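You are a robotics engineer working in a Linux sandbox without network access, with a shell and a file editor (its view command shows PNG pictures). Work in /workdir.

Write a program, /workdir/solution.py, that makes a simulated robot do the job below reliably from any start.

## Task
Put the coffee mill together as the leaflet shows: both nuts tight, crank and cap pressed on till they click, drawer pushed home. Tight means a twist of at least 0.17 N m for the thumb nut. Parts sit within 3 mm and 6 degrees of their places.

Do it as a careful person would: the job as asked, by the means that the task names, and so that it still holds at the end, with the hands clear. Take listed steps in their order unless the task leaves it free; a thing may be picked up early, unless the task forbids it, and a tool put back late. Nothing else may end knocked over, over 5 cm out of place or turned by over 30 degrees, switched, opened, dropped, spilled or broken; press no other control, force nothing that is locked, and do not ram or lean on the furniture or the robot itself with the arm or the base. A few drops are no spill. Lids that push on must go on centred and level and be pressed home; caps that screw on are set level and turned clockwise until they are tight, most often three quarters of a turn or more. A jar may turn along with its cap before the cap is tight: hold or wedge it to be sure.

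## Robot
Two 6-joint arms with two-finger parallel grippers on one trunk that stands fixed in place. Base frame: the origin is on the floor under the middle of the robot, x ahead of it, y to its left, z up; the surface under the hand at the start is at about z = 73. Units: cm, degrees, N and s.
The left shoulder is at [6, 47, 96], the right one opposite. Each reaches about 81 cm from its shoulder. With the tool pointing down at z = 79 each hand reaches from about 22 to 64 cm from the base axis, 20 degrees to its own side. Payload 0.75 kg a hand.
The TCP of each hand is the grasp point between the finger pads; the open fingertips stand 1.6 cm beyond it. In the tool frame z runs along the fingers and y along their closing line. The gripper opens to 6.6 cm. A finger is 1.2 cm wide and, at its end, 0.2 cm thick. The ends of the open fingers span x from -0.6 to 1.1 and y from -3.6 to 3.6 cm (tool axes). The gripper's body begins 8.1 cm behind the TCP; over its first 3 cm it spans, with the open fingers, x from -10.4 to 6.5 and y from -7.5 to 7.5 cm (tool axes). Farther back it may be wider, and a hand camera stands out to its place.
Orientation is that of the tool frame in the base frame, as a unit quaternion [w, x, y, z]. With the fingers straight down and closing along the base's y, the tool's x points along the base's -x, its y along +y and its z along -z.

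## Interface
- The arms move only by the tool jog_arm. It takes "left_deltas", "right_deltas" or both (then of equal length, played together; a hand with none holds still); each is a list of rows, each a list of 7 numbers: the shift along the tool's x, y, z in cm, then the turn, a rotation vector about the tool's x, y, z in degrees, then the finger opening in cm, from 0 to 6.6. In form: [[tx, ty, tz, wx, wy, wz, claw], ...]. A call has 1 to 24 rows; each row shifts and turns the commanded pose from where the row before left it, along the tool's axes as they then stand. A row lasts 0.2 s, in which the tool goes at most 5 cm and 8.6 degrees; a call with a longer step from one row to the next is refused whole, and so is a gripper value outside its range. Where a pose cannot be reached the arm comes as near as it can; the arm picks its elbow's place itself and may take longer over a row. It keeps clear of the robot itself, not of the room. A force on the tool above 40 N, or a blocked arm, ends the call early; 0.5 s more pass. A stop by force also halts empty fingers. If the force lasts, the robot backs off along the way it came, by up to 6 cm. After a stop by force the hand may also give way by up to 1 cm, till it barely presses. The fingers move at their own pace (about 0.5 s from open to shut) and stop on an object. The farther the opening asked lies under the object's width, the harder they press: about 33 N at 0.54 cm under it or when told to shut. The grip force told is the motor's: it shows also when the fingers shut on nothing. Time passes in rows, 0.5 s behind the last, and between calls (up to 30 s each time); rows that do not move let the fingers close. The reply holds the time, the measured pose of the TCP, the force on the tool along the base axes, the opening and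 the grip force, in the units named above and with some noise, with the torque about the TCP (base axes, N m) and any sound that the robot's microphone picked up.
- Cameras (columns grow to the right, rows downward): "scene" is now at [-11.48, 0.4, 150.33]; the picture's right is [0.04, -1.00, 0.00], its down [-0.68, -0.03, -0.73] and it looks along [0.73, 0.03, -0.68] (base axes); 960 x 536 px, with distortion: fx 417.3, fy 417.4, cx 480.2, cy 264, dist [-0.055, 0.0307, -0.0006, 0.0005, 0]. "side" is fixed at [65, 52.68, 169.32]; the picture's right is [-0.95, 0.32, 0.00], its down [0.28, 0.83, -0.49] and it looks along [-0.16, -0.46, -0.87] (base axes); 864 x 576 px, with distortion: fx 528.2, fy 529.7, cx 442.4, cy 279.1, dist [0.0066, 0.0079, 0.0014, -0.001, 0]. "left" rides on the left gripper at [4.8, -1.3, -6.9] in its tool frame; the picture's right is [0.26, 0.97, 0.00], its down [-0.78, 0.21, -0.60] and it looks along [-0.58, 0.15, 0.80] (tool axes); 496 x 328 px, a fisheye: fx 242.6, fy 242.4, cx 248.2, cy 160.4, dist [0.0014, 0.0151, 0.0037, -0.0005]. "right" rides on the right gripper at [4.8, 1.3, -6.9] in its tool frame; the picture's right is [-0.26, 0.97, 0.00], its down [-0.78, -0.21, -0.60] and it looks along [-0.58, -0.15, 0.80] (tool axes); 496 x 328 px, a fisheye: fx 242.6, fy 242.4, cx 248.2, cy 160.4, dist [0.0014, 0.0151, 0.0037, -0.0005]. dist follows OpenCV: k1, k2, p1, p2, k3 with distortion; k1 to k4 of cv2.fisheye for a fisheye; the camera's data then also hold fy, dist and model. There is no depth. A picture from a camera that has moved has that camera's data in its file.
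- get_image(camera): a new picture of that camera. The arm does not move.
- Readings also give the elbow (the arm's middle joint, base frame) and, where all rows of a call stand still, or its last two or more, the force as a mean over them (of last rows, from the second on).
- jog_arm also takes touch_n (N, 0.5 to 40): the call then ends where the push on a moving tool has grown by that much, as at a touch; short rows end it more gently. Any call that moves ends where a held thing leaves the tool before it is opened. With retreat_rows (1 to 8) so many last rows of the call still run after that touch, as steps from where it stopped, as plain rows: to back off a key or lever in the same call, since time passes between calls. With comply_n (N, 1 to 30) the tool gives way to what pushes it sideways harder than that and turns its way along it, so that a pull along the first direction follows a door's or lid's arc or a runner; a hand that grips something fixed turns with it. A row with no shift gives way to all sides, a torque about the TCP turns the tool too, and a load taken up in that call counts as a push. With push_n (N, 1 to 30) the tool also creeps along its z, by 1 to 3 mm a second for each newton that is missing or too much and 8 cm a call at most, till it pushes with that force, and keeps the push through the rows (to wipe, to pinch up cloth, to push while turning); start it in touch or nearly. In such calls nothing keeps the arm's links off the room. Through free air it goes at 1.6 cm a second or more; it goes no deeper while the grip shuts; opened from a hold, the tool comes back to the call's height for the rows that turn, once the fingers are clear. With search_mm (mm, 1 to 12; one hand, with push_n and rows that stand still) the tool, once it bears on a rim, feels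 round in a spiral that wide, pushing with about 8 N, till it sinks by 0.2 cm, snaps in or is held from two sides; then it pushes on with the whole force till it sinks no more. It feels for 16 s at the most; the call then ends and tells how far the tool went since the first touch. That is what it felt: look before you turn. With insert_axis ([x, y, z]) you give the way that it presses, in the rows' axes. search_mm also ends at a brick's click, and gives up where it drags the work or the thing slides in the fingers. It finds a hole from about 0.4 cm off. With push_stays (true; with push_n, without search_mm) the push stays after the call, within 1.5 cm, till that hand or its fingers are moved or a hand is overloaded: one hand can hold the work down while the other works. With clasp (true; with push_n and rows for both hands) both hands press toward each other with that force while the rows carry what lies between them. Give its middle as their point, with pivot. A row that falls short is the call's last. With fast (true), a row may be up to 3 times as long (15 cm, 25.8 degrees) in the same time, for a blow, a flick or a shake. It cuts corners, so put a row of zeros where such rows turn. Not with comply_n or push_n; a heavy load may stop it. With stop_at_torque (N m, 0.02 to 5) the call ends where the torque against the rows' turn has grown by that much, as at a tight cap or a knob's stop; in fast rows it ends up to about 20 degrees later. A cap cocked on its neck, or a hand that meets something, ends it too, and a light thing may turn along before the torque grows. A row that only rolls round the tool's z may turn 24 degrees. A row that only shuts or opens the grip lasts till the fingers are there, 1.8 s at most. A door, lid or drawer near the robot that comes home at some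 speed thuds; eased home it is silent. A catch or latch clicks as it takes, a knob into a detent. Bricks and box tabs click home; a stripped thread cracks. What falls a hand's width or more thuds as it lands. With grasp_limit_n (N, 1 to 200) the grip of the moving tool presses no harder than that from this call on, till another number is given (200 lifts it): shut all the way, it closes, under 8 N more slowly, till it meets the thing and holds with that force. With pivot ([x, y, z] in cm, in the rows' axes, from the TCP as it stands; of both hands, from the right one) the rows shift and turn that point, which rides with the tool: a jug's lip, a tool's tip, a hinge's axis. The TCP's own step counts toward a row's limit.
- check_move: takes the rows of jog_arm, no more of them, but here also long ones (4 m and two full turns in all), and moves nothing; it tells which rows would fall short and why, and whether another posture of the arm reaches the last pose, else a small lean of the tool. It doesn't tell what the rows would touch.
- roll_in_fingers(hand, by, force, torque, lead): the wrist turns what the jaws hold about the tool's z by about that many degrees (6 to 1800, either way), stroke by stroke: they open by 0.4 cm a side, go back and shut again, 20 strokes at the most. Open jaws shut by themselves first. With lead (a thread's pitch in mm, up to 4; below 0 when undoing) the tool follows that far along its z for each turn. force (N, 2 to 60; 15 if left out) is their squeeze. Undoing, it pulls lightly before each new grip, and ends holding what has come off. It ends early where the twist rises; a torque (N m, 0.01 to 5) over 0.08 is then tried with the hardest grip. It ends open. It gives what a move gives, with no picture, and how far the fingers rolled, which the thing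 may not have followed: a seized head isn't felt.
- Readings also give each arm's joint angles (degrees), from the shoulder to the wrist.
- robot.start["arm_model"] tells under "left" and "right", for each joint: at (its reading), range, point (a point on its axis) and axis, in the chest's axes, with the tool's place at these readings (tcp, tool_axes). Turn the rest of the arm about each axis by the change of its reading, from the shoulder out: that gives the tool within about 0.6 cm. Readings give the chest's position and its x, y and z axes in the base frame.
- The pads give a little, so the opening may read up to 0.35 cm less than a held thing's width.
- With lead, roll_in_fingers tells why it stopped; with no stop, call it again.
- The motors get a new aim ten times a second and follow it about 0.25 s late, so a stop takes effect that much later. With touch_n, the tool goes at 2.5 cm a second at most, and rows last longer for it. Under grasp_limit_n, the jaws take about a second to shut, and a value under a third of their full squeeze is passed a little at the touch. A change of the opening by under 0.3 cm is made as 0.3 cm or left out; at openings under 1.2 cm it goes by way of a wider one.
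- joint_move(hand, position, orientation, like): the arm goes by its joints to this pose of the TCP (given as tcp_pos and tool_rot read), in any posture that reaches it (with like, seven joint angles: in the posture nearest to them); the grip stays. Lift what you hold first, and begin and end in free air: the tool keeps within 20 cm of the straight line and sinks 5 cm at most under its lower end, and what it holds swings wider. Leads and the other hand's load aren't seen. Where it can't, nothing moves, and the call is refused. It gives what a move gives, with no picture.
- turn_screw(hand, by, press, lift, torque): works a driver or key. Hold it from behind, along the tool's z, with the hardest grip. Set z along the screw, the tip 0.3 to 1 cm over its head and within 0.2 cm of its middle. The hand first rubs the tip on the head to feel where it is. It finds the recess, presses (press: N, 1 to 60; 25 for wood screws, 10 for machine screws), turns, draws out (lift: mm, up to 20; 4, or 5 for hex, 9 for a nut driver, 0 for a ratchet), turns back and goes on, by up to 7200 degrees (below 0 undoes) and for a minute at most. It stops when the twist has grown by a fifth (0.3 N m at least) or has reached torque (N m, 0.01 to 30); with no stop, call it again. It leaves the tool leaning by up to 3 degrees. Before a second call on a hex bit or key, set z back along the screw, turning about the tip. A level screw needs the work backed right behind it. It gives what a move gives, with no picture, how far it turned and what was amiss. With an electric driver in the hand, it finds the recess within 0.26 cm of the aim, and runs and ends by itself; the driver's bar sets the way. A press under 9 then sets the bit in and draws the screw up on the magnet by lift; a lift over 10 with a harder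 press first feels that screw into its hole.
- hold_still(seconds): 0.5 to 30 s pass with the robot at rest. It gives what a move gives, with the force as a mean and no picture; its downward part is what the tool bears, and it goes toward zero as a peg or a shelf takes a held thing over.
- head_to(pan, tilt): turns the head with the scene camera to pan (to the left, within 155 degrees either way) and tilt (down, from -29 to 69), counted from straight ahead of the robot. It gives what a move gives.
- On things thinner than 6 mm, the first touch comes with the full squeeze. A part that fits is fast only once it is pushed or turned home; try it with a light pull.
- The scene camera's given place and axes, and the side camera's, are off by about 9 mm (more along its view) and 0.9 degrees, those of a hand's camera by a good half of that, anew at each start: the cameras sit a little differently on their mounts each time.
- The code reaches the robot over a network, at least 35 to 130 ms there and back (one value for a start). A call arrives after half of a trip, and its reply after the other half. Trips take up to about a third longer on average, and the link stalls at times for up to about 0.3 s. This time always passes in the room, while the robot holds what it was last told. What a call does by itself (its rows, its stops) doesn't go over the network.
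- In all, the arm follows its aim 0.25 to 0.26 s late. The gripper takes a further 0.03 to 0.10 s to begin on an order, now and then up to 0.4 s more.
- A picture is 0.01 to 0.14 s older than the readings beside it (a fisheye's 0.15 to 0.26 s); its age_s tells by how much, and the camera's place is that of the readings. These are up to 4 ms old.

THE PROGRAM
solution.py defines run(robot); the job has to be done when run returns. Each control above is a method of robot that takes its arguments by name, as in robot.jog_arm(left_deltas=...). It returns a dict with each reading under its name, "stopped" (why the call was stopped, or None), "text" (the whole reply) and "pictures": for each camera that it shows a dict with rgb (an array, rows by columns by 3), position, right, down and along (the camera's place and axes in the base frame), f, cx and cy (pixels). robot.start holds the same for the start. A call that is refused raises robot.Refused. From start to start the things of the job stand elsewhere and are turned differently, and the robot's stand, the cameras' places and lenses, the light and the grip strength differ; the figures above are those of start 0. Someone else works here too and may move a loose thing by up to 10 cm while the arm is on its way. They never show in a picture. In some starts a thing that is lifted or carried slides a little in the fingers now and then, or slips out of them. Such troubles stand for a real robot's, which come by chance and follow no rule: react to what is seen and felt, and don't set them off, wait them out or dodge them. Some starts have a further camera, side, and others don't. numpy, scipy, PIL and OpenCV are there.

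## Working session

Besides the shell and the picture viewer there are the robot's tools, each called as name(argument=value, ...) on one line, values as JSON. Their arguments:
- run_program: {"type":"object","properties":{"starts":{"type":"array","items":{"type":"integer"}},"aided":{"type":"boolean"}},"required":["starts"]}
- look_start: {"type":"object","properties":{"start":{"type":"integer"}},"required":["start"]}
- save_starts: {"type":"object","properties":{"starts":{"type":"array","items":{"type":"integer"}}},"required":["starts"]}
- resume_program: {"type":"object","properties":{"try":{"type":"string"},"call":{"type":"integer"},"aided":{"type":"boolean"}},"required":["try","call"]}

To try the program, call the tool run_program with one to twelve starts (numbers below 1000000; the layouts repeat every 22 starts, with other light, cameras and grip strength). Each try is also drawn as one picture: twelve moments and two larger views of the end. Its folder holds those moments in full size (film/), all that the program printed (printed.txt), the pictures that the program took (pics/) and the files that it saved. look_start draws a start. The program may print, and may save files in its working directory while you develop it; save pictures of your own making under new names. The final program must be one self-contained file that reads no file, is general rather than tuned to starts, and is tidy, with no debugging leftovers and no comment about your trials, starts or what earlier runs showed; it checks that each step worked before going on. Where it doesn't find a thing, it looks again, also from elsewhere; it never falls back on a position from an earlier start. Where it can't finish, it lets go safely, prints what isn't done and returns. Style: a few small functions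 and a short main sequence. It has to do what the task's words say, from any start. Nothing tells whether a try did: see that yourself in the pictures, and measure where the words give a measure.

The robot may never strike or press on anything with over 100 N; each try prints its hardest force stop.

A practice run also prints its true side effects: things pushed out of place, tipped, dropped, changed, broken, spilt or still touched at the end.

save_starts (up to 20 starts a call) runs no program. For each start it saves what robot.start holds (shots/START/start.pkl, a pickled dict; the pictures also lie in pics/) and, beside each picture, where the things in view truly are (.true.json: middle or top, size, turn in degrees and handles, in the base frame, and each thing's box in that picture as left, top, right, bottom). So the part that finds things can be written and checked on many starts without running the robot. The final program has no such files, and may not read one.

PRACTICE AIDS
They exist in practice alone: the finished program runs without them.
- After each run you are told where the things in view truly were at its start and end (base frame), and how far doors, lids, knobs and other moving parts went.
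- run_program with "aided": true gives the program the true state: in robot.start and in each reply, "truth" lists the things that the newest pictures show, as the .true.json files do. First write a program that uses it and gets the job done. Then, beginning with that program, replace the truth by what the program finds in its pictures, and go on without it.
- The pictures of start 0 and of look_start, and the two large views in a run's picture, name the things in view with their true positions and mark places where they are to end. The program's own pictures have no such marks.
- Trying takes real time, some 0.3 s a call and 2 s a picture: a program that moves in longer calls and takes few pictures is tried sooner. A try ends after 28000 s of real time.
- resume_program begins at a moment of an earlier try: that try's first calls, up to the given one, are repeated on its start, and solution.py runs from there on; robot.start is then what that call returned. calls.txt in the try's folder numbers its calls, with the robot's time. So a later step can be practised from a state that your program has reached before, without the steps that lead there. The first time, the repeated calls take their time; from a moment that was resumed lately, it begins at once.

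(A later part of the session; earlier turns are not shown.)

```bash
cd /workdir && cat src/c_vision.py src/d_arm.py
```

```text
# ---------------------------------------------------------------- fitting shapes to pictures


class Body:
    """A pose, perhaps with a shape and riding on a parent. fit may move it by about `slack` (6 spreads)."""

    def __init__(self, shape, pose, slack=None, parent=None):
        self.shape, self.pose, self.parent = shape, pose, parent
        self.loosen(slack)

    def loosen(self, slack):
        self.anchor, self.slack = self.pose, None if slack is None else np.repeat(np.array(slack, float), 6 // len(slack))
        return self

    def chain(self):
        return [self] + (self.parent.chain() if self.parent else [])

    def world(self):
        return self.parent.world() @ self.pose if self.parent else self.pose


def tones(rgb):
    """Brightness, redness and yellowness, on a scale on which light and shade shift only the first."""
    return np.log(rgb + 25) @ np.float32([[0.35, 1.0, 0.5], [0.45, -1.0, 0.5], [0.2, 0, -1.0]])


def camera_pose(picture):
    T = shift(picture["position"])
    T[:3, :3] = Rotation.from_matrix(np.stack([picture[k] for k in ("right", "down", "along")], 1)).as_matrix()
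    return T


class View:
    """A picture, the body of the camera that took it and the bodies that may hide others in it."""

    def __init__(self, picture, camera, screens=()):
        self.picture, self.camera, self.screens = picture, camera, list(screens)
        self.f, self.fisheye = picture["f"], picture["model"] == "fisheye"
        self.rgb = cv2.GaussianBlur(picture["rgb"].astype(np.float32), (0, 0), 0.7)
        self.size = np.array(self.rgb.shape[1::-1])

    def eye(self):
        return place(self.camera.world())

    def project(self, points):
        x, y, z = np.moveaxis(carry(inv(self.camera.world()), points), -1, 0)
        k, p = self.picture["dist"], self.picture
        if self.fisheye:
            r = np.hypot(x, y) + 1e-9
            theta = np.arctan2(r, z)
            scale = theta * np.polyval([*k[3::-1], 1], np.minimum(theta, 1.5) ** 2) / r
            u, v = x * scale, y * scale
        else:
            x, y = x / np.maximum(z, 1), y / np.maximum(z, 1)
            r2 = x * x + y * y
            scale = np.polyval([k[4], k[1], k[0], 1], r2)
            u = x * scale + 2 * k[2] * x * y + k[3] * (r2 + 2 * x * x)
            v = y * scale + 2 * k[3] * x * y + k[2] * (r2 + 2 * y * y)
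        return np.stack([p["f"] * u + p["cx"], p["fy"] * v + p["cy"]], -1)

    def rays(self, pixels):
        p = self.picture
        matrix = np.array([[p["f"], 0, p["cx"]], [0, p["fy"], p["cy"]], [0, 0, 1]])
        undistort = cv2.fisheye.undistortPoints if self.fisheye else cv2.undistortPoints
        flat = undistort(np.reshape(pixels, (-1, 1, 2)).astype(float), matrix, np.array(p["dist"], float))[:, 0]
        return unit(np.c_[flat, np.ones(len(flat))]) @ self.camera.world()[:3, :3].T

    def point_at(self, pixel, height):
        """The point at this height that shows at this pixel."""
        ray = self.rays(pixel)[0]
        return self.eye() + ray * (height - self.eye()[2]) / min(ray[2], -0.05)

    def covers(self, pixels, margin=4):
        inside = ((pixels > margin) & (pixels < self.size - 1 - margin)).all(-1)
        return inside & (norm(pixels - self.size / 2, axis=-1) < 258 - margin) if self.fisheye else inside

    def sample(self, image, pixels):
        rows = pixels.reshape(len(pixels), -1, 2).astype(np.float32)
        found = cv2.remap(image, rows, None, cv2.INTER_LINEAR, borderMode=cv2.BORDER_REPLICATE)
        return found.reshape(pixels.shape[:-1] + image.shape[2:])

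    def unhidden(self, points, bodies):
        rays, clear = points - self.eye(), np.ones(len(points), bool)
        limit = 1 - 0.12 / norm(rays, axis=1)
        for body in bodies:
            T = body.world()
            clear &= body.shape.hits(carry(inv(T), self.eye()), rays @ T[:3, :3]).min(0) > limit
        return clear

    def outline(self, body, spacing=4):
        """The body's edge points that this view should show, with their tangents, in the body's frame."""
        T = body.world()
        eye = carry(inv(T), self.eye())
        points, tangents, ok = body.shape.edges(eye, spacing * max(8, norm(eye - body.shape.middle)) / self.f)
        ok &= self.covers(self.project(carry(T, points)))
        points, tangents = points[ok], tangents[ok]
        ok = self.unhidden(carry(T, points), {body, *self.screens})
        return points[ok], tangents[ok]

    def trace(self, body, points, tangents):
        """Pixels and unit normals of edge points."""
        pixels = self.project(carry(body.world(), points))
        along = unit(self.project(carry(body.world(), points + 0.01 * tangents)) - pixels)
        return pixels, along[:, ::-1] * [1, -1]

    def contrast(self, pixels, normals, reach):
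        """Offsets along the normals in half pixels, and how sharply the tones and the plain values change there."""
        offsets = np.arange(-2 * reach - 2, 2 * reach + 3) / 2
        line = pixels[:, None] + offsets[:, None] * normals[:, None]
        rgb = sum(self.sample(self.rgb, line + s * normals[:, None, ::-1] * [1, -1]) for s in (-1.3, 0, 1.3)) / 3
        return offsets[2:-2], *[norm(c[:, 3:-1] - c[:, 1:-3], axis=2) * self.covers(line[:, 2:-2], 2) for c in (tones(rgb), rgb)]

    def nearest_edges(self, pixels, normals, reach):
        """How far along its normal each pixel's best edge lies, and how clear that edge is (0 to 1)."""
        offsets, change, plain = self.contrast(pixels, normals, reach)
        left, mid, right, change = plain[:, :-2], plain[:, 1:-1], plain[:, 2:], change[:, 1:-1]
        clarity = np.where((mid > left) & (mid >= right), change ** 2 / (change ** 2 + 0.04 ** 2), 0)
        best = (clarity * change ** 0.25 * np.exp(-(offsets[1:-1] / reach) ** 2)).argmax(1)[:, None]
        left, mid, right, clarity = [np.take_along_axis(a, best, 1)[:, 0] for a in (left, mid, right, clarity)]
        return offsets[1 + best[:, 0]] + 0.25 * np.clip((right - left) / (2 * mid - left - right + 1e-6), -1, 1), clarity


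def edge_rows(view, body, points, tangents, free, reach):
    """Derivatives, offsets and clarity of one body's edge points in one view."""
    pixels, normals = view.trace(body, points, tangents)
    offsets, clarity = view.nearest_edges(pixels, normals, reach)
    points = carry(body.world(), points)
    slope = ((view.project(points + 0.01 * np.eye(3)[:, None]) - pixels) * normals).sum(-1).T / 0.01
    rows = np.zeros((len(points), len(free), 6))
    for i, node in enumerate(free):
        sign = (node in body.chain()) - (node in view.camera.chain())
        if sign:
            axes = node.parent.world()[:3, :3] if node.parent else np.eye(3)
            rows[:, i] = sign * np.hstack([slope @ axes, np.radians(np.cross(points - place(node.world()), slope)) @ axes])
    return rows.reshape(len(points), -1), offsets, clarity


def fit(sightings, reaches=(8, 6, 4, 3, 2, 2)):
    """Moves all loose bodies and cameras of the (view, body) pairs until the bodies' edges lie on the pictures' edges.

    Each body gets `support`, the share of its edge `points` that were found; each loose one `spread`, its covariance.
    """
    sightings = list(sightings)
    free = list(dict.fromkeys(n for v, b in sightings for n in b.chain() + v.camera.chain() if n.slack is not None))
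    prior = np.ravel([n.slack for n in free]) ** -2.0
    marks = {body: [] for _, body in sightings}
    for turn_no, reach in enumerate(reaches):
        if turn_no % 2 == 0:
            outlines = [o for o in [(v, b, *v.outline(b)) for v, b in sightings] if len(o[2])]
        if not outlines:
            break
        found = [edge_rows(*o, free, reach) for o in outlines]
        rows, offsets, clarity = [np.concatenate(column) for column in zip(*found)]
        clarity = clarity * np.concatenate([np.full(len(o[2]), min(1, 120 / len(o[2]))) for o in outlines])
        pull = prior * np.concatenate([difference(n.anchor, n.pose) for n in free])
        step = np.zeros(len(prior))
        for scale in (reach, reach / 2, reach / 4, reach / 4):
            weighted = rows.T * (clarity / (1 + ((offsets - rows @ step) / scale) ** 2) / (0.5 * reach) ** 2)
            information = weighted @ rows + np.diag(prior)
            step = np.linalg.solve(information, weighted @ offsets + pull)
        for i, node in enumerate(free):
            node.pose = nudge(node.pose, step[6 * i:6 * i + 6])
            node.spread = inv(information)[6 * i:6 * i + 6, 6 * i:6 * i + 6]
    for k, outline in enumerate(outlines):
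        rows, offsets, clarity = found[k]
        marks[outline[1]].extend(clarity * np.exp(-(offsets - rows @ step) ** 2))
    for body, mark in marks.items():
        body.points, body.support = len(mark), sum(mark) / (len(mark) + 8)
    return sum(map(sum, marks.values())) / (sum(map(len, marks.values())) + 8)


def slide(view, bodies, reach):
    """The shift in pixels that lays the bodies' outline best on the picture's edges, and the mean clarity there."""
    traces = [view.trace(b, *view.outline(b, 6)) for b in bodies]
    pixels, normals = [np.concatenate(column) for column in zip(*traces)]
    if not len(pixels):
        return np.zeros(2), 0.0
    offsets, change, _ = view.contrast(pixels, normals, int(1.5 * reach) + 1)
    clarity = cv2.GaussianBlur(change ** 2 / (change ** 2 + 0.06 ** 2), (9, 1), 0)
    grid = np.mgrid[-reach:reach + 1, -reach:reach + 1].reshape(2, -1).T
    score = np.take_along_axis(clarity, np.rint(2 * (normals @ grid.T - offsets[0])).astype(int), 1).mean(0)
    best = (score * (1 - 0.1 * (grid ** 2).sum(1) / reach ** 2)).argmax()
    return grid[best], score[best]


# ---------------------------------------------------------------- the arms

UPPER_ARM, FOREARM, WRIST_TO_TOOL, ELBOW_OFFSET = 30.58, 30.0, 19.98, 11.25
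JOINT_RANGE = np.array([[-120, -80, 30, -165, 12, -168], [120, 68.5, 160, 165, 120, 168]])
WIDE_OPEN = 6.6
TOOL = shift([0.41, 0, -0.12])                              # the fingers' own frame in that of the readings
SOFTNESS = np.array([0.115, 0.115, 0.1, 0.4, 0.26, 0.5])    # degrees that a joint gives for each N cm per degree


class Trouble(Exception):
    """Something that stops the present step."""


def forward(shoulder, q):
    waist, lift, elbow, twist, pitch, roll = np.moveaxis(q, -1, 0)
    return (shift(shoulder) @ spin(Z, waist) @ spin(Y, lift + ELBOW_OFFSET) @ shift(UPPER_ARM * Z) @ spin(Y, elbow - ELBOW_OFFSET)
            @ shift(FOREARM * Z) @ spin(Z, twist) @ spin(Y, pitch) @ spin(Z, roll) @ shift(WRIST_TO_TOOL * Z))


def inverse(shoulder, T):
    """The joints for a tool pose; out of reach, the elbow comes out straight."""
    wrist = place(T) - WRIST_TO_TOOL * axis_z(T) - shoulder
    span = np.minimum(norm(wrist, axis=-1), UPPER_ARM + FOREARM - 1e-6)
    elbow = np.degrees(np.arccos(np.clip((span ** 2 - UPPER_ARM ** 2 - FOREARM ** 2) / (2 * UPPER_ARM * FOREARM), -1, 1)))
    lift = angle_between(wrist, Z) - np.degrees(np.arcsin(FOREARM * np.sin(np.radians(elbow)) / span))
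    M = spin(Y, -lift - elbow) @ spin(Z, -bearing(wrist)) @ T
    return np.stack([bearing(wrist), lift - ELBOW_OFFSET, elbow + ELBOW_OFFSET, bearing(axis_z(M)),
                     angle_between(axis_z(M), Z), bearing(M[..., 2, :2] * [-1, 1])], -1)


def lag(q):
    """How far the joints' aims must lead them: the mean, and what friction adds in the way that they move."""
    reach = norm(place(forward(np.zeros(3), q))[:2]) / 60
    return np.array([0, 0.41 - 1.56 * reach, -0.5, 0, -0.1, 0]), np.array([0.11, 0.13 + 0.75 * reach, 0.4, 0.17, 0.14, 0.13])


def strain(q):
    """A cost that grows toward the ends of the joints' useful range and is infinite beyond them."""
    margin = np.minimum(q - JOINT_RANGE[0], JOINT_RANGE[1] - q)
    return np.where(margin.min(-1) > 0, np.exp(-np.abs(margin) / [5, 5, 9, 10, 8, 10]).sum(-1), np.inf)


def finger_section(z):
    """The ends in x and in y of a finger's cross-section."""
    back = (FINGERTIP - z) / 5.3
    return (-0.5 - 1.89 * back, 0.48 + 1.05 * back), (0.52 * back, 0.16 + 2.35 * back)


def finger_shape(side, ends):
    return Shape(Hull("", [(x, side * y, z) for z in ends for x, y in itertools.product(*finger_section(z))]))


def hand_balls():
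    """Balls that fill the hand: x, y, z, radius, and the share of the finger opening that adds to y."""
    balls = [(x, 1.6, z, 1.15) for x in (-1.9, -0.3, 1.3) for z in (-5.2, -7)]
    for z in (1.5, 1.15, 0.7, 0.1, -0.7, -1.6, -2.6, -3.7):
        (left, right), (inner, outer) = finger_section(z)
        r = (outer - inner) / 2
        balls += [(x, inner + r, z, r) for x in np.linspace(left + r, right - r, 3)]
    balls = [(x, side * y, z, r, side / 2) for x, y, z, r in balls for side in (1, -1)]
    balls += [(x, y, -9.7, 1.9, 0) for x in (-1.9, 1.1) for y in (-6, -3, 0, 3, 6)]
    balls += [(x, y, z, 1.9, 0) for x in (-6.3, -9.2) for y in (-1.1, 1.1) for z in (-10.1, -12.7)]
    balls += [(x, y, z, r, 0) for x, z, r in ((4.9, -7.5, 1.3), (3.8, -10, 1.7)) for y in (-1.5, 1.5)]
    return np.array(balls + [(-0.4, 0, z, 3.7, 0) for z in (-13, -17, -21)])


BALLS = hand_balls()
FINGERS = {side: (finger_shape(side, (FINGERTIP, -3.7)), Shape(block("", (-2.7, 2.1), (0.55 * side, 2.65 * side), (-8.1, -3.7))))
           for side in (1, -1)}
PALM = Shape(block("", (-3.4, 2.6), (-7.5, 7.5), (-11, -8)), block("", (-10.8, 2.6), (-2.8, 2.8), (-24, -8.5)))


class Arm:
    """One arm. `hand` is where its fingers truly are: the readings, corrected by `bias` and `tool`.

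    `claim` lists joints that it is about to pass, so that the other arm keeps out of the way.
    """

    def __init__(self, robot, side):
        self.robot, self.side = robot, side
        self.shoulder = np.array([6.0, 47 if side == "left" else -47, 96])
        self.bias, self.tool, self.doubt = np.zeros(6), TOOL, (1.2, 3)
        self.claw, self.load, self.claim, self.clicked = WIDE_OPEN, None, [], False
        self.read(robot.start)
        self.sent = forward(self.shoulder, self.q + lag(self.q)[0])
        self.given_mount = inv(self.told) @ camera_pose(robot.start["pictures"][side])
        self.mount = inv(self.tool) @ self.given_mount

    def pose_at(self, q):
        return forward(self.shoulder, q + self.bias) @ self.tool

    def joints_for(self, hand):
        return inverse(self.shoulder, hand @ inv(self.tool)) - self.bias

    def read(self, reply):
        told = shift(reply[self.side + "_tcp_pos"])
        told[:3, :3] = Rotation.from_quat(np.roll(reply[self.side + "_tool_rot"], -1)).as_matrix()
        self.gap, self.force, self.torque = [np.array(reply[self.side + name]) for name in ("_finger_gap", "_ft_force", "_torque")]
        self.clicked |= any(sound in reply.get("text", "") for sound in ("snap", "click"))
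        self.note(told)

    def note(self, told):
        self.told, self.q = told, inverse(self.shoulder, told)
        self.hand = Body(None, self.pose_at(self.q), self.doubt)
        self.fingers = [Body(FINGERS[side][k], shift(side * self.gap / 2 * Y), parent=self.hand) for k in (0, 1) for side in (1, -1)]
        if self.load:
            self.load.parent = self.hand

    def position(self):
        return place(self.hand.anchor)

    def corrected(self, pose):
        """A pose from the last fit, as the arm's readings will show it."""
        return self.hand.anchor @ inv(self.hand.pose) @ pose

    def balls(self, q, gap):
        """Centres of the balls that fill hand and forearm at these joints, and their radii."""
        hand = self.pose_at(q)
        centres = carry(hand, BALLS[:, :3] + np.multiply.outer(np.multiply.outer(gap, BALLS[:, 4]), Y))
        elbow = self.shoulder + UPPER_ARM * axis_z(spin(Z, q[..., 0]) @ spin(Y, q[..., 1] + ELBOW_OFFSET))
        forearm = np.linspace(elbow, centres[..., -1, :], 5, endpoint=False, axis=-2)
        return np.concatenate([centres, forearm], -2), np.r_[BALLS[:, 3], [3.7] * 5]

    def play(self, poses, **options):
        """Sends the tool's aim through these poses. Returns why it was stopped, if it was."""
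        rows = []
        for goal in poses:
            start, whole = self.sent, difference(goal, self.sent)
            count = int(max(norm(whole[:3]) / 4.8, norm(whole[3:]) / 8.3)) + 1
            for k in range(1, count + 1):
                step = inv(self.sent) @ nudge(start, whole * k / count)
                row = np.r_[place(step), turn_of(step)].round(2)
                self.sent = self.sent @ shift(row[:3]) @ turn(row[3:])
                rows.append([*row.tolist(), float(self.claw)])
        for first in range(0, len(rows), 24):
            reply = self.robot.jog_arm(**{self.side + "_deltas": rows[first:first + 24]}, **options)
            self.read(reply)
            if reply["stopped"] or options:
                self.sent = self.told
            if reply["stopped"]:
                return reply["stopped"]
        return None

    def lead(self):
        return inverse(self.shoulder, self.sent) - self.q

    def grip(self, claw):
        self.claw = min(claw, WIDE_OPEN)
        self.play([self.sent] * 2)

    def relax(self):
        """Takes back any push, so that the arm just bears itself where it is."""
        self.play([forward(self.shoulder, self.q + lag(self.q)[0])] * 2)

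    def feel_for_hole(self):
        """Presses the load down lightly and moves it round in a spiral until it sinks."""
        self.play([self.sent] * 3, push_n=6, search_mm=4, insert_axis=(-self.sent[2, :3]).tolist())
        self.relax()

    def follow(self, path, pace=3.5, claw=None, force=None):
        """Sets the claw, then moves by these joints at `pace` cm a row, leading each by its sag and play.

        A hand that is in touch with something is given the force with which it is to press on that.
        """
        poses, q, lead = [], self.q, self.lead()
        if claw is not None:
            self.claw, poses = claw, [self.sent]
        for goal in path:
            moves, (sag, play) = np.tanh((goal - q) / 0.3), lag(goal)
            before, lead = lead, sag + play * moves + np.clip(lead - sag, -play, play) * (1 - np.abs(moves))
            thrust = 0 if force is None else SOFTNESS * (place(self.pose_at(goal + np.eye(6)) - self.pose_at(goal)) @ force)
            count = int(norm((goal - q) * [1.1, 1.1, 0.8, 0.45, 0.45, 0.45]) / pace) + 1
            steps = np.linspace(q, goal, count + 1)[int(np.abs(lead - before).max() < 0.2):]
            poses += list(forward(self.shoulder, steps + lead + thrust))
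            q = goal
        stopped = self.play(poses + poses[-1:])
        if stopped:
            raise Trouble(f"the {self.side} arm was {stopped.split(';')[0]}")
        if force is None:
            self.sent = forward(self.shoulder, self.q + 0.8 * self.lead() + 0.2 * lead)

    def move_straight(self, goal, pace=1.5):
        whole = difference(goal, self.hand.anchor)
        count = int(max(norm(whole[:3]) / 2.5, norm(whole[3:]) / 8)) + 1
        self.follow(self.joints_for(nudge(self.hand.anchor, np.outer(np.arange(1, count + 1) / count, whole))), pace)

    def withdraw(self, step):
        self.move_straight(shift(step) @ self.hand.anchor)

    def twitch(self, step, tip, way):
        """Makes a small step of the tip, as far as it can with joints that need not first cross their play."""
        weight = np.diag([1, 1, 1, 0.1, 0.1, 0.1])
        weight[:3, :3] -= 0.5 * np.outer(way, way)
        slope = weight @ difference(self.pose_at(self.q + np.eye(6)) @ tip, self.hand.anchor @ tip).T
        lead, moves, (sag, play) = self.lead(), np.linalg.solve(slope, weight @ step), lag(self.q)
        ahead = np.clip(play - np.sign(moves) * (lead - sag), 0, 2 * play)
        free = np.abs(moves) > [0, 0.2 * ahead[1] * (moves[1] < 0), 0.15 + 0.2 * ahead[2], 0, 0, 0]
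        moves[~free], moves[free] = 0, np.linalg.lstsq(slope[:, free], weight @ step, rcond=0.01)[0]
        lead += moves + 0.7 * np.tanh(moves / 0.1) * np.clip(play - np.sign(moves) * (lead - sag), 0, 2 * play)
        return self.play([forward(self.shoulder, self.q + lead)])

    def ease(self, goal, tip=np.eye(4), way=Z, tolerance=0.1, pace=0.3, give=0.7):
        """Brings the tip, a frame on the hand, to goal against `way`, steering by the readings in short steps.

        Returns False where it is held up so that its aim gets `give` cm ahead of it.
        """
        ahead, error = 0.0, difference(goal, self.hand.anchor @ tip)
        for _ in range(12 + int(2 * norm(error[:3]) / pace)):
            left = -error[:3] @ way
            aside = error[:3] + left * way
            if left < 0.08 and (norm(aside) < tolerance or left < -0.12):
                break
            advance = np.clip(0.6 * left, 0.08, pace) if left > 0.08 + 1.5 * max(0, norm(aside) - tolerance) else 0
            stopped = self.twitch(np.r_[0.7 * aside - advance * way, 0.5 * error[3:]], tip, way)
            error = difference(goal, self.hand.anchor @ tip)
            ahead = max(0.0, ahead + advance - max(0.0, left + error[:3] @ way))
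            if stopped or ahead > give:
                return False
        return True

    def press(self, tip, way, limit):
        """Presses the tip against `way`, harder step by step, and keeps it from straying, until something clicks."""
        goal = self.hand.anchor @ tip
        for _ in range(30):
            error = difference(goal, self.hand.anchor @ tip)
            stopped = self.twitch(np.r_[error[:3] - (error[:3] @ way + 0.35) * way, error[3:]], tip, way)
            if self.clicked or stopped or self.force @ way > limit:
                break
        self.relax()
```

```bash
cd /workdir && cat src/e_plan.py src/f_calib.py
```

```text
# ---------------------------------------------------------------- the bench: what stands where, and how to get round it

ROOM = Shape(block("", (-30, 19.5), (-62, 62), (0, 84)),          # the robot's own stand
             block("", (0, 120), (-90, -60), (0, 200)),           # the wall on the right
             block("", (56, 120), (-90, 90), (124, 200)))         # the cupboard overhead
SURROUNDS = Shape(block("table", (-60, 60), (-90, 90), (-20, TABLE)),  # in the board's frame: the table and the leaflet
                  Hull("", [(x, y, z) for y in (-8, 52) for x, z in ((14, TABLE), (24, 26), (40, 26), (40, TABLE))]))
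GRADE = np.r_[np.clip(0.15 + 0.1 * (FINGERTIP - BALLS[:, 2]), 0, 1.3), [1.5] * 5]    # room wanted round each ball
LIFTS = np.outer([0, 1.2, 4], Z)


class Part(Body):
    """A part of the mill, with its `goal` in the box's frame; once it is built in, it has a `seat` and rides on the box."""

    def __init__(self, kind, pose, goal=None):
        super().__init__(kind.shape, pose)
        self.kind, self.goal, self.seat, self.views, self.tried = kind, goal, None, [], []

    def centre(self):
        return carry(self.world(), self.shape.middle)


def distances(points, bodies, limit=7.0):
    """How far each point is from the nearest body, up to limit."""
    flat = points.reshape(-1, 3)
    found = np.full(len(flat), limit)
    for body in bodies:
        for solid in body.shape.solids:
            T = body.world() @ solid.at
            corners = carry(T, solid.corners)
            low, high = corners.min(0) - limit, corners.max(0) + limit
            near = np.flatnonzero((flat[:, 1] > low[1]) & (flat[:, 1] < high[1]) & (flat[:, 2] < high[2]))
            near = near[(flat[near, 0] > low[0]) & (flat[near, 0] < high[0])]
            if len(near):
                found[near] = np.minimum(found[near], solid.distance(carry(inv(T), flat[near])))
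    return found.reshape(points.shape[:-1])


class Bench:
    def __init__(self, robot):
        self.robot, self.random = robot, np.random.default_rng(0)
        self.parts = [Part(kind, np.eye(4), kind.seats[i]) for kind, i in STEPS]
        self.arms = [Arm(robot, side) for side in ("left", "right")]
        self.board = Body(BOARD, shift([55, 0, 74.5]))
        self.mill, self.head = Body(BOX, np.eye(4), parent=self.board), None
        self.furniture = [Body(ROOM, np.eye(4)), Body(SURROUNDS, np.eye(4), parent=self.board)]

    def other(self, arm):
        return self.arms[1 - self.arms.index(arm)]

    def things(self, but=None):
        return [self.mill, self.board] + [part for part in self.parts if part is not but]

    def seated(self):
        return [part for part in self.parts if part.seat is not None]

    def loose(self):
        return [part for part in self.parts if part.seat is None]

    @contextlib.contextmanager
    def keeping_high(self):
        """Keeps the hands above anything that may lie about unseen."""
        self.furniture.append(Body(Shape(block("", (-24, 18), (-48, 48), (TABLE, 11))), np.eye(4), parent=self.board))
        try:
            yield
        finally:
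            self.furniture.pop()

    def snap(self, arm):
        """A view from the arm's camera."""
        picture = self.robot.get_image(camera=arm.side)["pictures"][arm.side]
        arm.note(camera_pose(picture) @ inv(arm.given_mount))
        other = self.other(arm)
        screens = self.things() + arm.fingers + other.fingers + [Body(PALM, other.hand.pose)]
        return View(picture, Body(None, arm.mount, parent=arm.hand), screens)

    def apart(self, arm, points):
        """How far points are from the other arm, where it is and where it is about to go."""
        other = self.other(arm)
        balls = [other.balls(q, other.gap + 1) for q in (other.q, *other.claim)]
        return np.min([(cdist(points.reshape(-1, 3), centres) - radii).min(1) for centres, radii in balls], 0).reshape(points.shape[:-1])

    def room(self, arm, q):
        """The least free room round the arm and its load at each of these joints."""
        centres, radii = arm.balls(q, arm.gap)
        if arm.load:
            skin = carry(arm.load.pose, arm.load.shape.edges(99 * Z + X, 2.0)[0])
            centres, radii = np.concatenate([centres, carry(arm.pose_at(q), skin)], -2), np.r_[radii, np.zeros(len(skin))]
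        free = np.minimum(distances(centres, self.things(but=arm.load) + self.furniture), self.apart(arm, centres) - 1.5)
        return (free - radii).min(-1)

    def travel(self, arm, goal):
        """Takes the arm to these joints by the safest of several ways: straight, over the top, or first aside."""
        def raised(q, height):
            lifts = q + np.outer(np.arange(40), [0, -1.5, 0.6, 0, 0, 0])
            return lifts[np.argmax(place(arm.pose_at(lifts))[:, 2] > height)]

        def risk(path):
            legs = [(a, b, np.abs(b - a) @ [1, 1, 1, 0.3, 0.3, 0.2]) for a, b in zip([arm.q] + path, path)]
            q = np.concatenate([np.linspace(a, b, int(length / 2.5) + 2)[1:] for a, b, length in legs])
            room = self.room(arm, q)
            return np.exp(-room / 0.6).sum() + 0.003 * len(q), room.min()

        least = min(0, self.room(arm, arm.q[None])[0] - 0.1)
        direct = [[goal]] + [[raised(arm.q, height), raised(goal, height), goal] for height in range(84, 113, 7)]
        asides = arm.joints_for(shift(self.random.normal(0, 6, (40, 3))) @ arm.hand.anchor)
        detours = ([q, raised(q, 98), raised(goal, 98), goal] for q in asides if strain(q) < np.inf)
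        for paths in (direct, detours):
            (_, room), path = min(((risk(path), path) for path in paths), key=lambda option: option[0], default=((0, -9), []))
            if room >= least:
                break
        else:
            raise Trouble(f"no free way for the {arm.side} arm")
        for q in path:
            if np.abs(q - arm.q).max() > 0.5 and not (q is not goal and np.array_equal(q, goal)):
                arm.follow([q], 3.0 if arm.load else 4.0)

    def park(self, arm):
        q = arm.joints_for(shift([33, 0.85 * arm.shoulder[1], 104]) @ aim(0, 0))
        if np.abs(q - arm.q).max() > 3:
            self.travel(arm, q)

    def viewpoint(self, arm, target, azimuth, elevation, distance):
        """Joints from which the arm's camera sees target from about that direction and distance, or None."""
        count, draw = 5000, self.random.uniform
        turns = aim(bearing(target - arm.shoulder) + draw(-90, 90, count), draw(0, 65, count), draw(-170, 170, count))
        rays = turns[:, :3, :3] @ arm.mount[:3, :3] @ unit(np.array([0, -0.17, 1]))
        spans = distance + self.random.exponential(3, count)
        eyes = target - spans[:, None] * rays
        q = arm.joints_for(shift(eyes) @ turns @ shift(-place(arm.mount)))
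        cost = angle_between(rays, axis_z(aim(azimuth, 90 - elevation))) + 2.5 * spans + 10 * strain(q) + 0.02 * np.abs(q - arm.q).sum(1)
        best = [i for i in np.argsort(cost)[:1500] if cost[i] < np.inf]
        screens = [b for b in self.things() if b.shape.distance(carry(inv(b.world()), target[None]))[0] > 0.6]
        for first in range(0, len(best), 25):
            some = best[first:first + 25]
            sight = distances(np.linspace(eyes[some], target, 24)[:-2], screens).min(0)
            free = np.flatnonzero((self.room(arm, q[some]) > 1.8) & (sight > 0.2))
            if len(free):
                return q[some[free[0]]]
        return None

    def look(self, arm, target, azimuth, elevation, distance):
        """A list with the view of target from about there, or with none where the arm cannot get there."""
        q = self.viewpoint(arm, target, azimuth, elevation, distance)
        if q is None:
            return []
        self.travel(arm, q)
        return [self.snap(arm)]

    def look_from_side(self, arm, point, azimuth, elevation, distance):
        """Like look, with a point of the board's frame and an azimuth that are mirrored for the right arm."""
        side = np.sign(arm.shoulder[1])
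        return self.look(arm, carry(self.board.pose, np.multiply(point, [1, side, 1])), -side * azimuth, elevation, distance)

    def hand_costs(self, arm, hands, gaps, shifts, bodies, least=0.0):
        """What it costs to bring the hand, open by gaps, to each of these poses from each of the shifts away."""
        tilt = angle_between(axis_z(hands), -Z)
        cost = np.where(tilt < 82, 0.15 * np.maximum(tilt - 62, 0), np.inf)
        gaps, tight = np.broadcast_to(gaps, cost.shape), np.full(len(cost), np.inf)
        for away in shifts:
            live = np.flatnonzero(cost < np.inf)
            q = arm.joints_for(shift(away) @ hands[live]) if len(live) else np.zeros((0, 6))
            cost[live] += strain(q) / len(shifts)
            live, q = live[cost[live] < np.inf], q[cost[live] < np.inf]
            if not len(live):
                break
            centres, radii = arm.balls(q, gaps[live])
            tight[live] = np.minimum(tight[live], ((distances(centres, bodies, 5.5) - radii) / GRADE).min(1))
            cost[tight < least] = np.inf
        return cost + 3 * np.exp(-1.5 * np.maximum(tight, -1)) + 15 * np.maximum(0.3 - tight, 0)

    def grasp_costs(self, arm, part, pose, shifts, allowed=True, shunned=()):
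        """For each grasp of the part at pose: its lowest cost over the part's turns, and that hand pose.

        A grasp costs more if it is like a shunned one.
        """
        kind = part.kind
        hands, allowed = pose @ kind.turns[:, None] @ kind.grasps, np.broadcast_to(allowed, len(kind.grasps))
        cost = np.full(hands.shape[:2], np.inf)
        cost[:, allowed] = self.hand_costs(
            arm, hands[:, allowed].reshape(-1, 4, 4), np.tile(opening(kind.widths[allowed]), len(hands)), shifts,
            self.things(but=part) + self.furniture + [Body(kind.shape, pose)]).reshape(len(hands), -1)
        for hand in shunned:
            cost += 1.5 * (norm(difference(hand, hands) * [9, 9, 9, 1, 1, 1], axis=-1) < 30)
        return cost.min(0) + 0.15 / kind.depths, hands[cost.argmin(0), np.arange(len(kind.grasps))]

    def seating_costs(self, arm, part, seat):
        """What each grasp costs at the seat; more if it would not do with the part tipped a little in the fingers."""
        kind = part.kind
        cost = self.grasp_costs(arm, part, seat, seating_shifts(kind), kind.seating)[0].reshape(-1, len(LEANS))
        tipped = [np.clip(np.maximum(np.roll(cost, n, 1), np.roll(cost, -n, 1)), cost, cost + 5) for n in (1, 2)]
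        return (0.4 * cost + 0.35 * tipped[0] + 0.25 * tipped[1]).ravel()

    def free_spot(self, part):
        """The roomiest place on the table that both hands reach."""
        spots = np.array([(x, y, place(self.board.pose)[2] + TABLE) for x in (30, 31.5, 33) for y in np.arange(-14, 15, 2)])
        room = distances(spots + 2 * Z, [p for p in self.parts if p is not part], 13.0)
        return spots[np.argmax(room - 0.12 * np.abs(spots[:, 1]) - 0.2 * np.abs(spots[:, 0] - 31))]

    def stopovers(self, part, rests):
        """Poses in which the part, lying in one of these ways, may be set down to be taken anew."""
        kind, spot = part.kind, self.free_spot(part)
        return [resting(kind, spin(Z, yaw) @ rest, spot) for rest in rests
                for yaw in range(0, 1 if len(kind.turns) > 2 and abs(rest[2, 2]) > 0.9 else 360, 30)]

    def plan(self, part, seat, toll):
        """The first move (arm, grasp, hand pose, next pose) of the best chain to the part's seat, with a toll on each move."""
        kind, taken = part.kind, [self.grasp_costs(arm, part, part.world(), LIFTS, shunned=part.tried) for arm in self.arms]
        nodes = [np.array([cost for cost, _ in taken]), np.array([self.seating_costs(arm, part, seat) for arm in self.arms])]
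        poses = [part.world(), seat]
        if (nodes[0] + nodes[1]).min() > toll + 1.5:
            poses += self.stopovers(part, [rest for rest in kind.rests if rest[2, 2] > max(-0.5, axis_z(part.world())[2] - 0.6)])
            nodes += [np.array([self.grasp_costs(arm, part, pose, LIFTS[::2])[0] for arm in self.arms]) for pose in poses[2:]]
        moves = np.array([[(a + b).min() + toll for b in nodes] for a in nodes])
        total = moves[0] + shortest_path(moves, directed=False, indices=1)
        step = 1 + np.argmin(total[1:])
        if total[step] == np.inf:
            raise Trouble(f"no way to take the {kind.name}")
        side, grasp = np.unravel_index(np.argmin(nodes[0] + nodes[step]), nodes[0].shape)
        return self.arms[side], grasp, taken[side][1][grasp], poses[step]


def opening(width):
    return np.minimum(width + 1.4, WIDE_OPEN)


def seating_shifts(kind):
    top = kind.gates[0] + 2
    return np.outer(np.linspace(kind.proud, top, int(top / 2.5) + 2), kind.way)


def resting(kind, turned, spot):
    """The pose of a part that is turned so and lies with its middle over spot."""
    corners = carry(turned, kind.shape.corners)
    return shift(spot - np.r_[carry(turned, kind.shape.middle)[:2], corners[:, 2].min()]) @ turned


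# ---------------------------------------------------------------- finding the mill and calibrating against it


def best_fit(sightings, body, poses, reaches):
    """Fits from each of these poses of body and keeps the best; returns its support."""
    results = []
    for body.pose in poses:
        results.append((fit(sightings, reaches), body.pose))
    body.pose = max(results, key=lambda result: result[0])[1]
    return fit(sightings, (3, 2, 2))


def register(view, mover, bodies, reach):
    """Corrects mover, which is or carries the view's camera, so that the bodies fit the picture."""
    start, eye, guesses = mover.pose, inv(mover.world()) @ view.camera.world(), []
    for roll in np.linspace(-1, 1, 5) * reach / 7:
        mover.pose = start @ eye @ spin(Z, roll) @ inv(eye)
        (right, down), score = slide(view, bodies, reach)
        guesses.append((score, mover.pose @ eye @ turn(np.degrees([down, -right, 0]) / view.f) @ inv(eye)))
    guesses.sort(key=lambda guess: -guess[0])
    return best_fit([(view, body) for body in bodies], mover, [pose for _, pose in guesses[:3]], (10, 8, 6, 6, 4, 4))


def recentre(view, body, reach):
    """Shifts a body across the line of sight to where the picture shows it, at most `reach` pixels away."""
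    pixels, _ = slide(view, [body], reach)
    middle = carry(body.world(), body.shape.middle)
    slope = (view.project(middle + 0.1 * np.eye(3)) - view.project(middle)).T / 0.1
    return shift(np.linalg.pinv(slope) @ pixels) @ body.pose


def scene_view(bench, pan=0, tilt=48):
    bench.robot.head_to(pan=pan, tilt=tilt)
    picture = bench.robot.get_image(camera="scene")["pictures"]["scene"]
    return View(picture, Body(None, camera_pose(picture), (0.9, 0.9)), [bench.mill, bench.board])


def find_board(bench):
    """Finds the board, with the box on it, in the head camera's picture."""
    for pan, tilt in ((0, 48), (12, 40), (-12, 55)):
        view, board, guesses = scene_view(bench, pan, tilt), bench.board, []
        height = place(board.pose)[2]
        for x, y in itertools.product((48, 56, 64), range(-24, 25, 8)):
            board.pose = shift([x, y, height])
            pixels, score = slide(view, [bench.mill, board], 22)
            guesses.append((score, shift(view.point_at(view.project(place(board.pose)) + pixels, height))))
        guesses.sort(key=lambda guess: -guess[0])
        view.camera.loosen(None)
        board.loosen((30, 30, 1, 0.5, 0.5, 4))
        support = best_fit([(view, bench.mill), (view, board)], board, [pose for _, pose in guesses[:4]], (8, 6, 4, 3))
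        board.pose = shift([*view.point_at(view.project(place(board.pose)), height)]) @ spin(Z, bearing(board.pose[:, 0]))
        board.loosen(None)
        if support > 0.35:
            return
    raise Trouble("the mill's box was not found")


def calibrate_camera(bench, arm):
    """Finds where the hand's camera sits from how it sees the fingers."""
    camera, sightings = Body(None, arm.mount, (0.7, 0.4)), []
    for claw in (2.0, 5.5):
        arm.grip(claw)
        picture = bench.snap(arm).picture
        fingers = [Body(finger.shape, finger.pose) for finger in arm.fingers]
        view = View(picture, camera, fingers)
        sightings += [(view, finger) for finger in fingers[:2]]
    starts = shift(list(itertools.product((-0.7, 0, 0.7), repeat=3))) @ arm.mount
    best_fit(sightings, camera, starts, (18, 14, 10, 6, 4, 3))
    arm.mount = camera.pose


def adjust_arms(bench, sights, board):
    """Finds the joint offsets, tool offsets and place of the board that explain the sights best."""
    spreads = np.r_[([1.5] * 6 + [0.3] * 3 + [1.2] * 3) * 2, 2, 2, 0.4, 0.05, 0.05, 1.5]

    def residuals(x):
        step = x * spreads
        for arm, own in zip(bench.arms, step[:24].reshape(2, 12)):
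            arm.bias, arm.tool = own[:6], nudge(TOOL, own[6:])
        bench.board.pose = nudge(board, step[24:])
        misses = [weight @ difference(bench.board.pose @ seen, arm.pose_at(q)) for arm, q, seen, weight in sights]
        return np.concatenate([x] + [miss / (1 + miss @ miss / 12) ** 0.25 for miss in misses])

    residuals(least_squares(residuals, np.zeros(len(spreads)), ftol=1e-3).x)
    for arm in bench.arms:
        arm.note(arm.told)


def calibrate_arms(bench):
    """Each hand looks at the mill from several sides; the joints' readings are then corrected to agree with that."""
    board, sights = bench.board.pose, []
    for arm in bench.arms:
        known = 0
        for viewpoint in CALIBRATION_VIEWS:
            views = bench.look_from_side(arm, *viewpoint)
            if views and register(views[0], arm.hand, [bench.mill, bench.board], 45 if known < 2 else 20) > 0.4:
                weight = np.linalg.cholesky(inv(arm.hand.spread + np.diag(np.repeat([0.05, 0.15], 3) ** 2))).T
                sights.append((arm, arm.q, inv(bench.board.pose) @ arm.hand.pose, weight))
                adjust_arms(bench, sights, board)
                known += 1
        if known < 4:
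            raise Trouble(f"the {arm.side} camera did not make out the mill")
        arm.doubt = (0.12, 0.3)
        bench.park(arm)


def get_ready(bench):
    """Finds the mill and calibrates both cameras and both arms."""
    for arm in bench.arms:
        bench.park(arm)
    find_board(bench)
    for arm in bench.arms:
        calibrate_camera(bench, arm)
    with bench.keeping_high():
        calibrate_arms(bench)


CALIBRATION_VIEWS = [((-2, 0, 5), 30, 45, 28), ((-3, 0, 7), 45, 65, 18), ((-3, 0, 7), 10, 35, 20), ((0, 0, 7), 75, 40, 18),
                     ((-3, 0, 7), 45, 25, 18), ((-6, 0, 3), 0, 55, 26), ((0, 14, 2), 60, 55, 30), ((-3, 22, 0), 20, 60, 32)]
```

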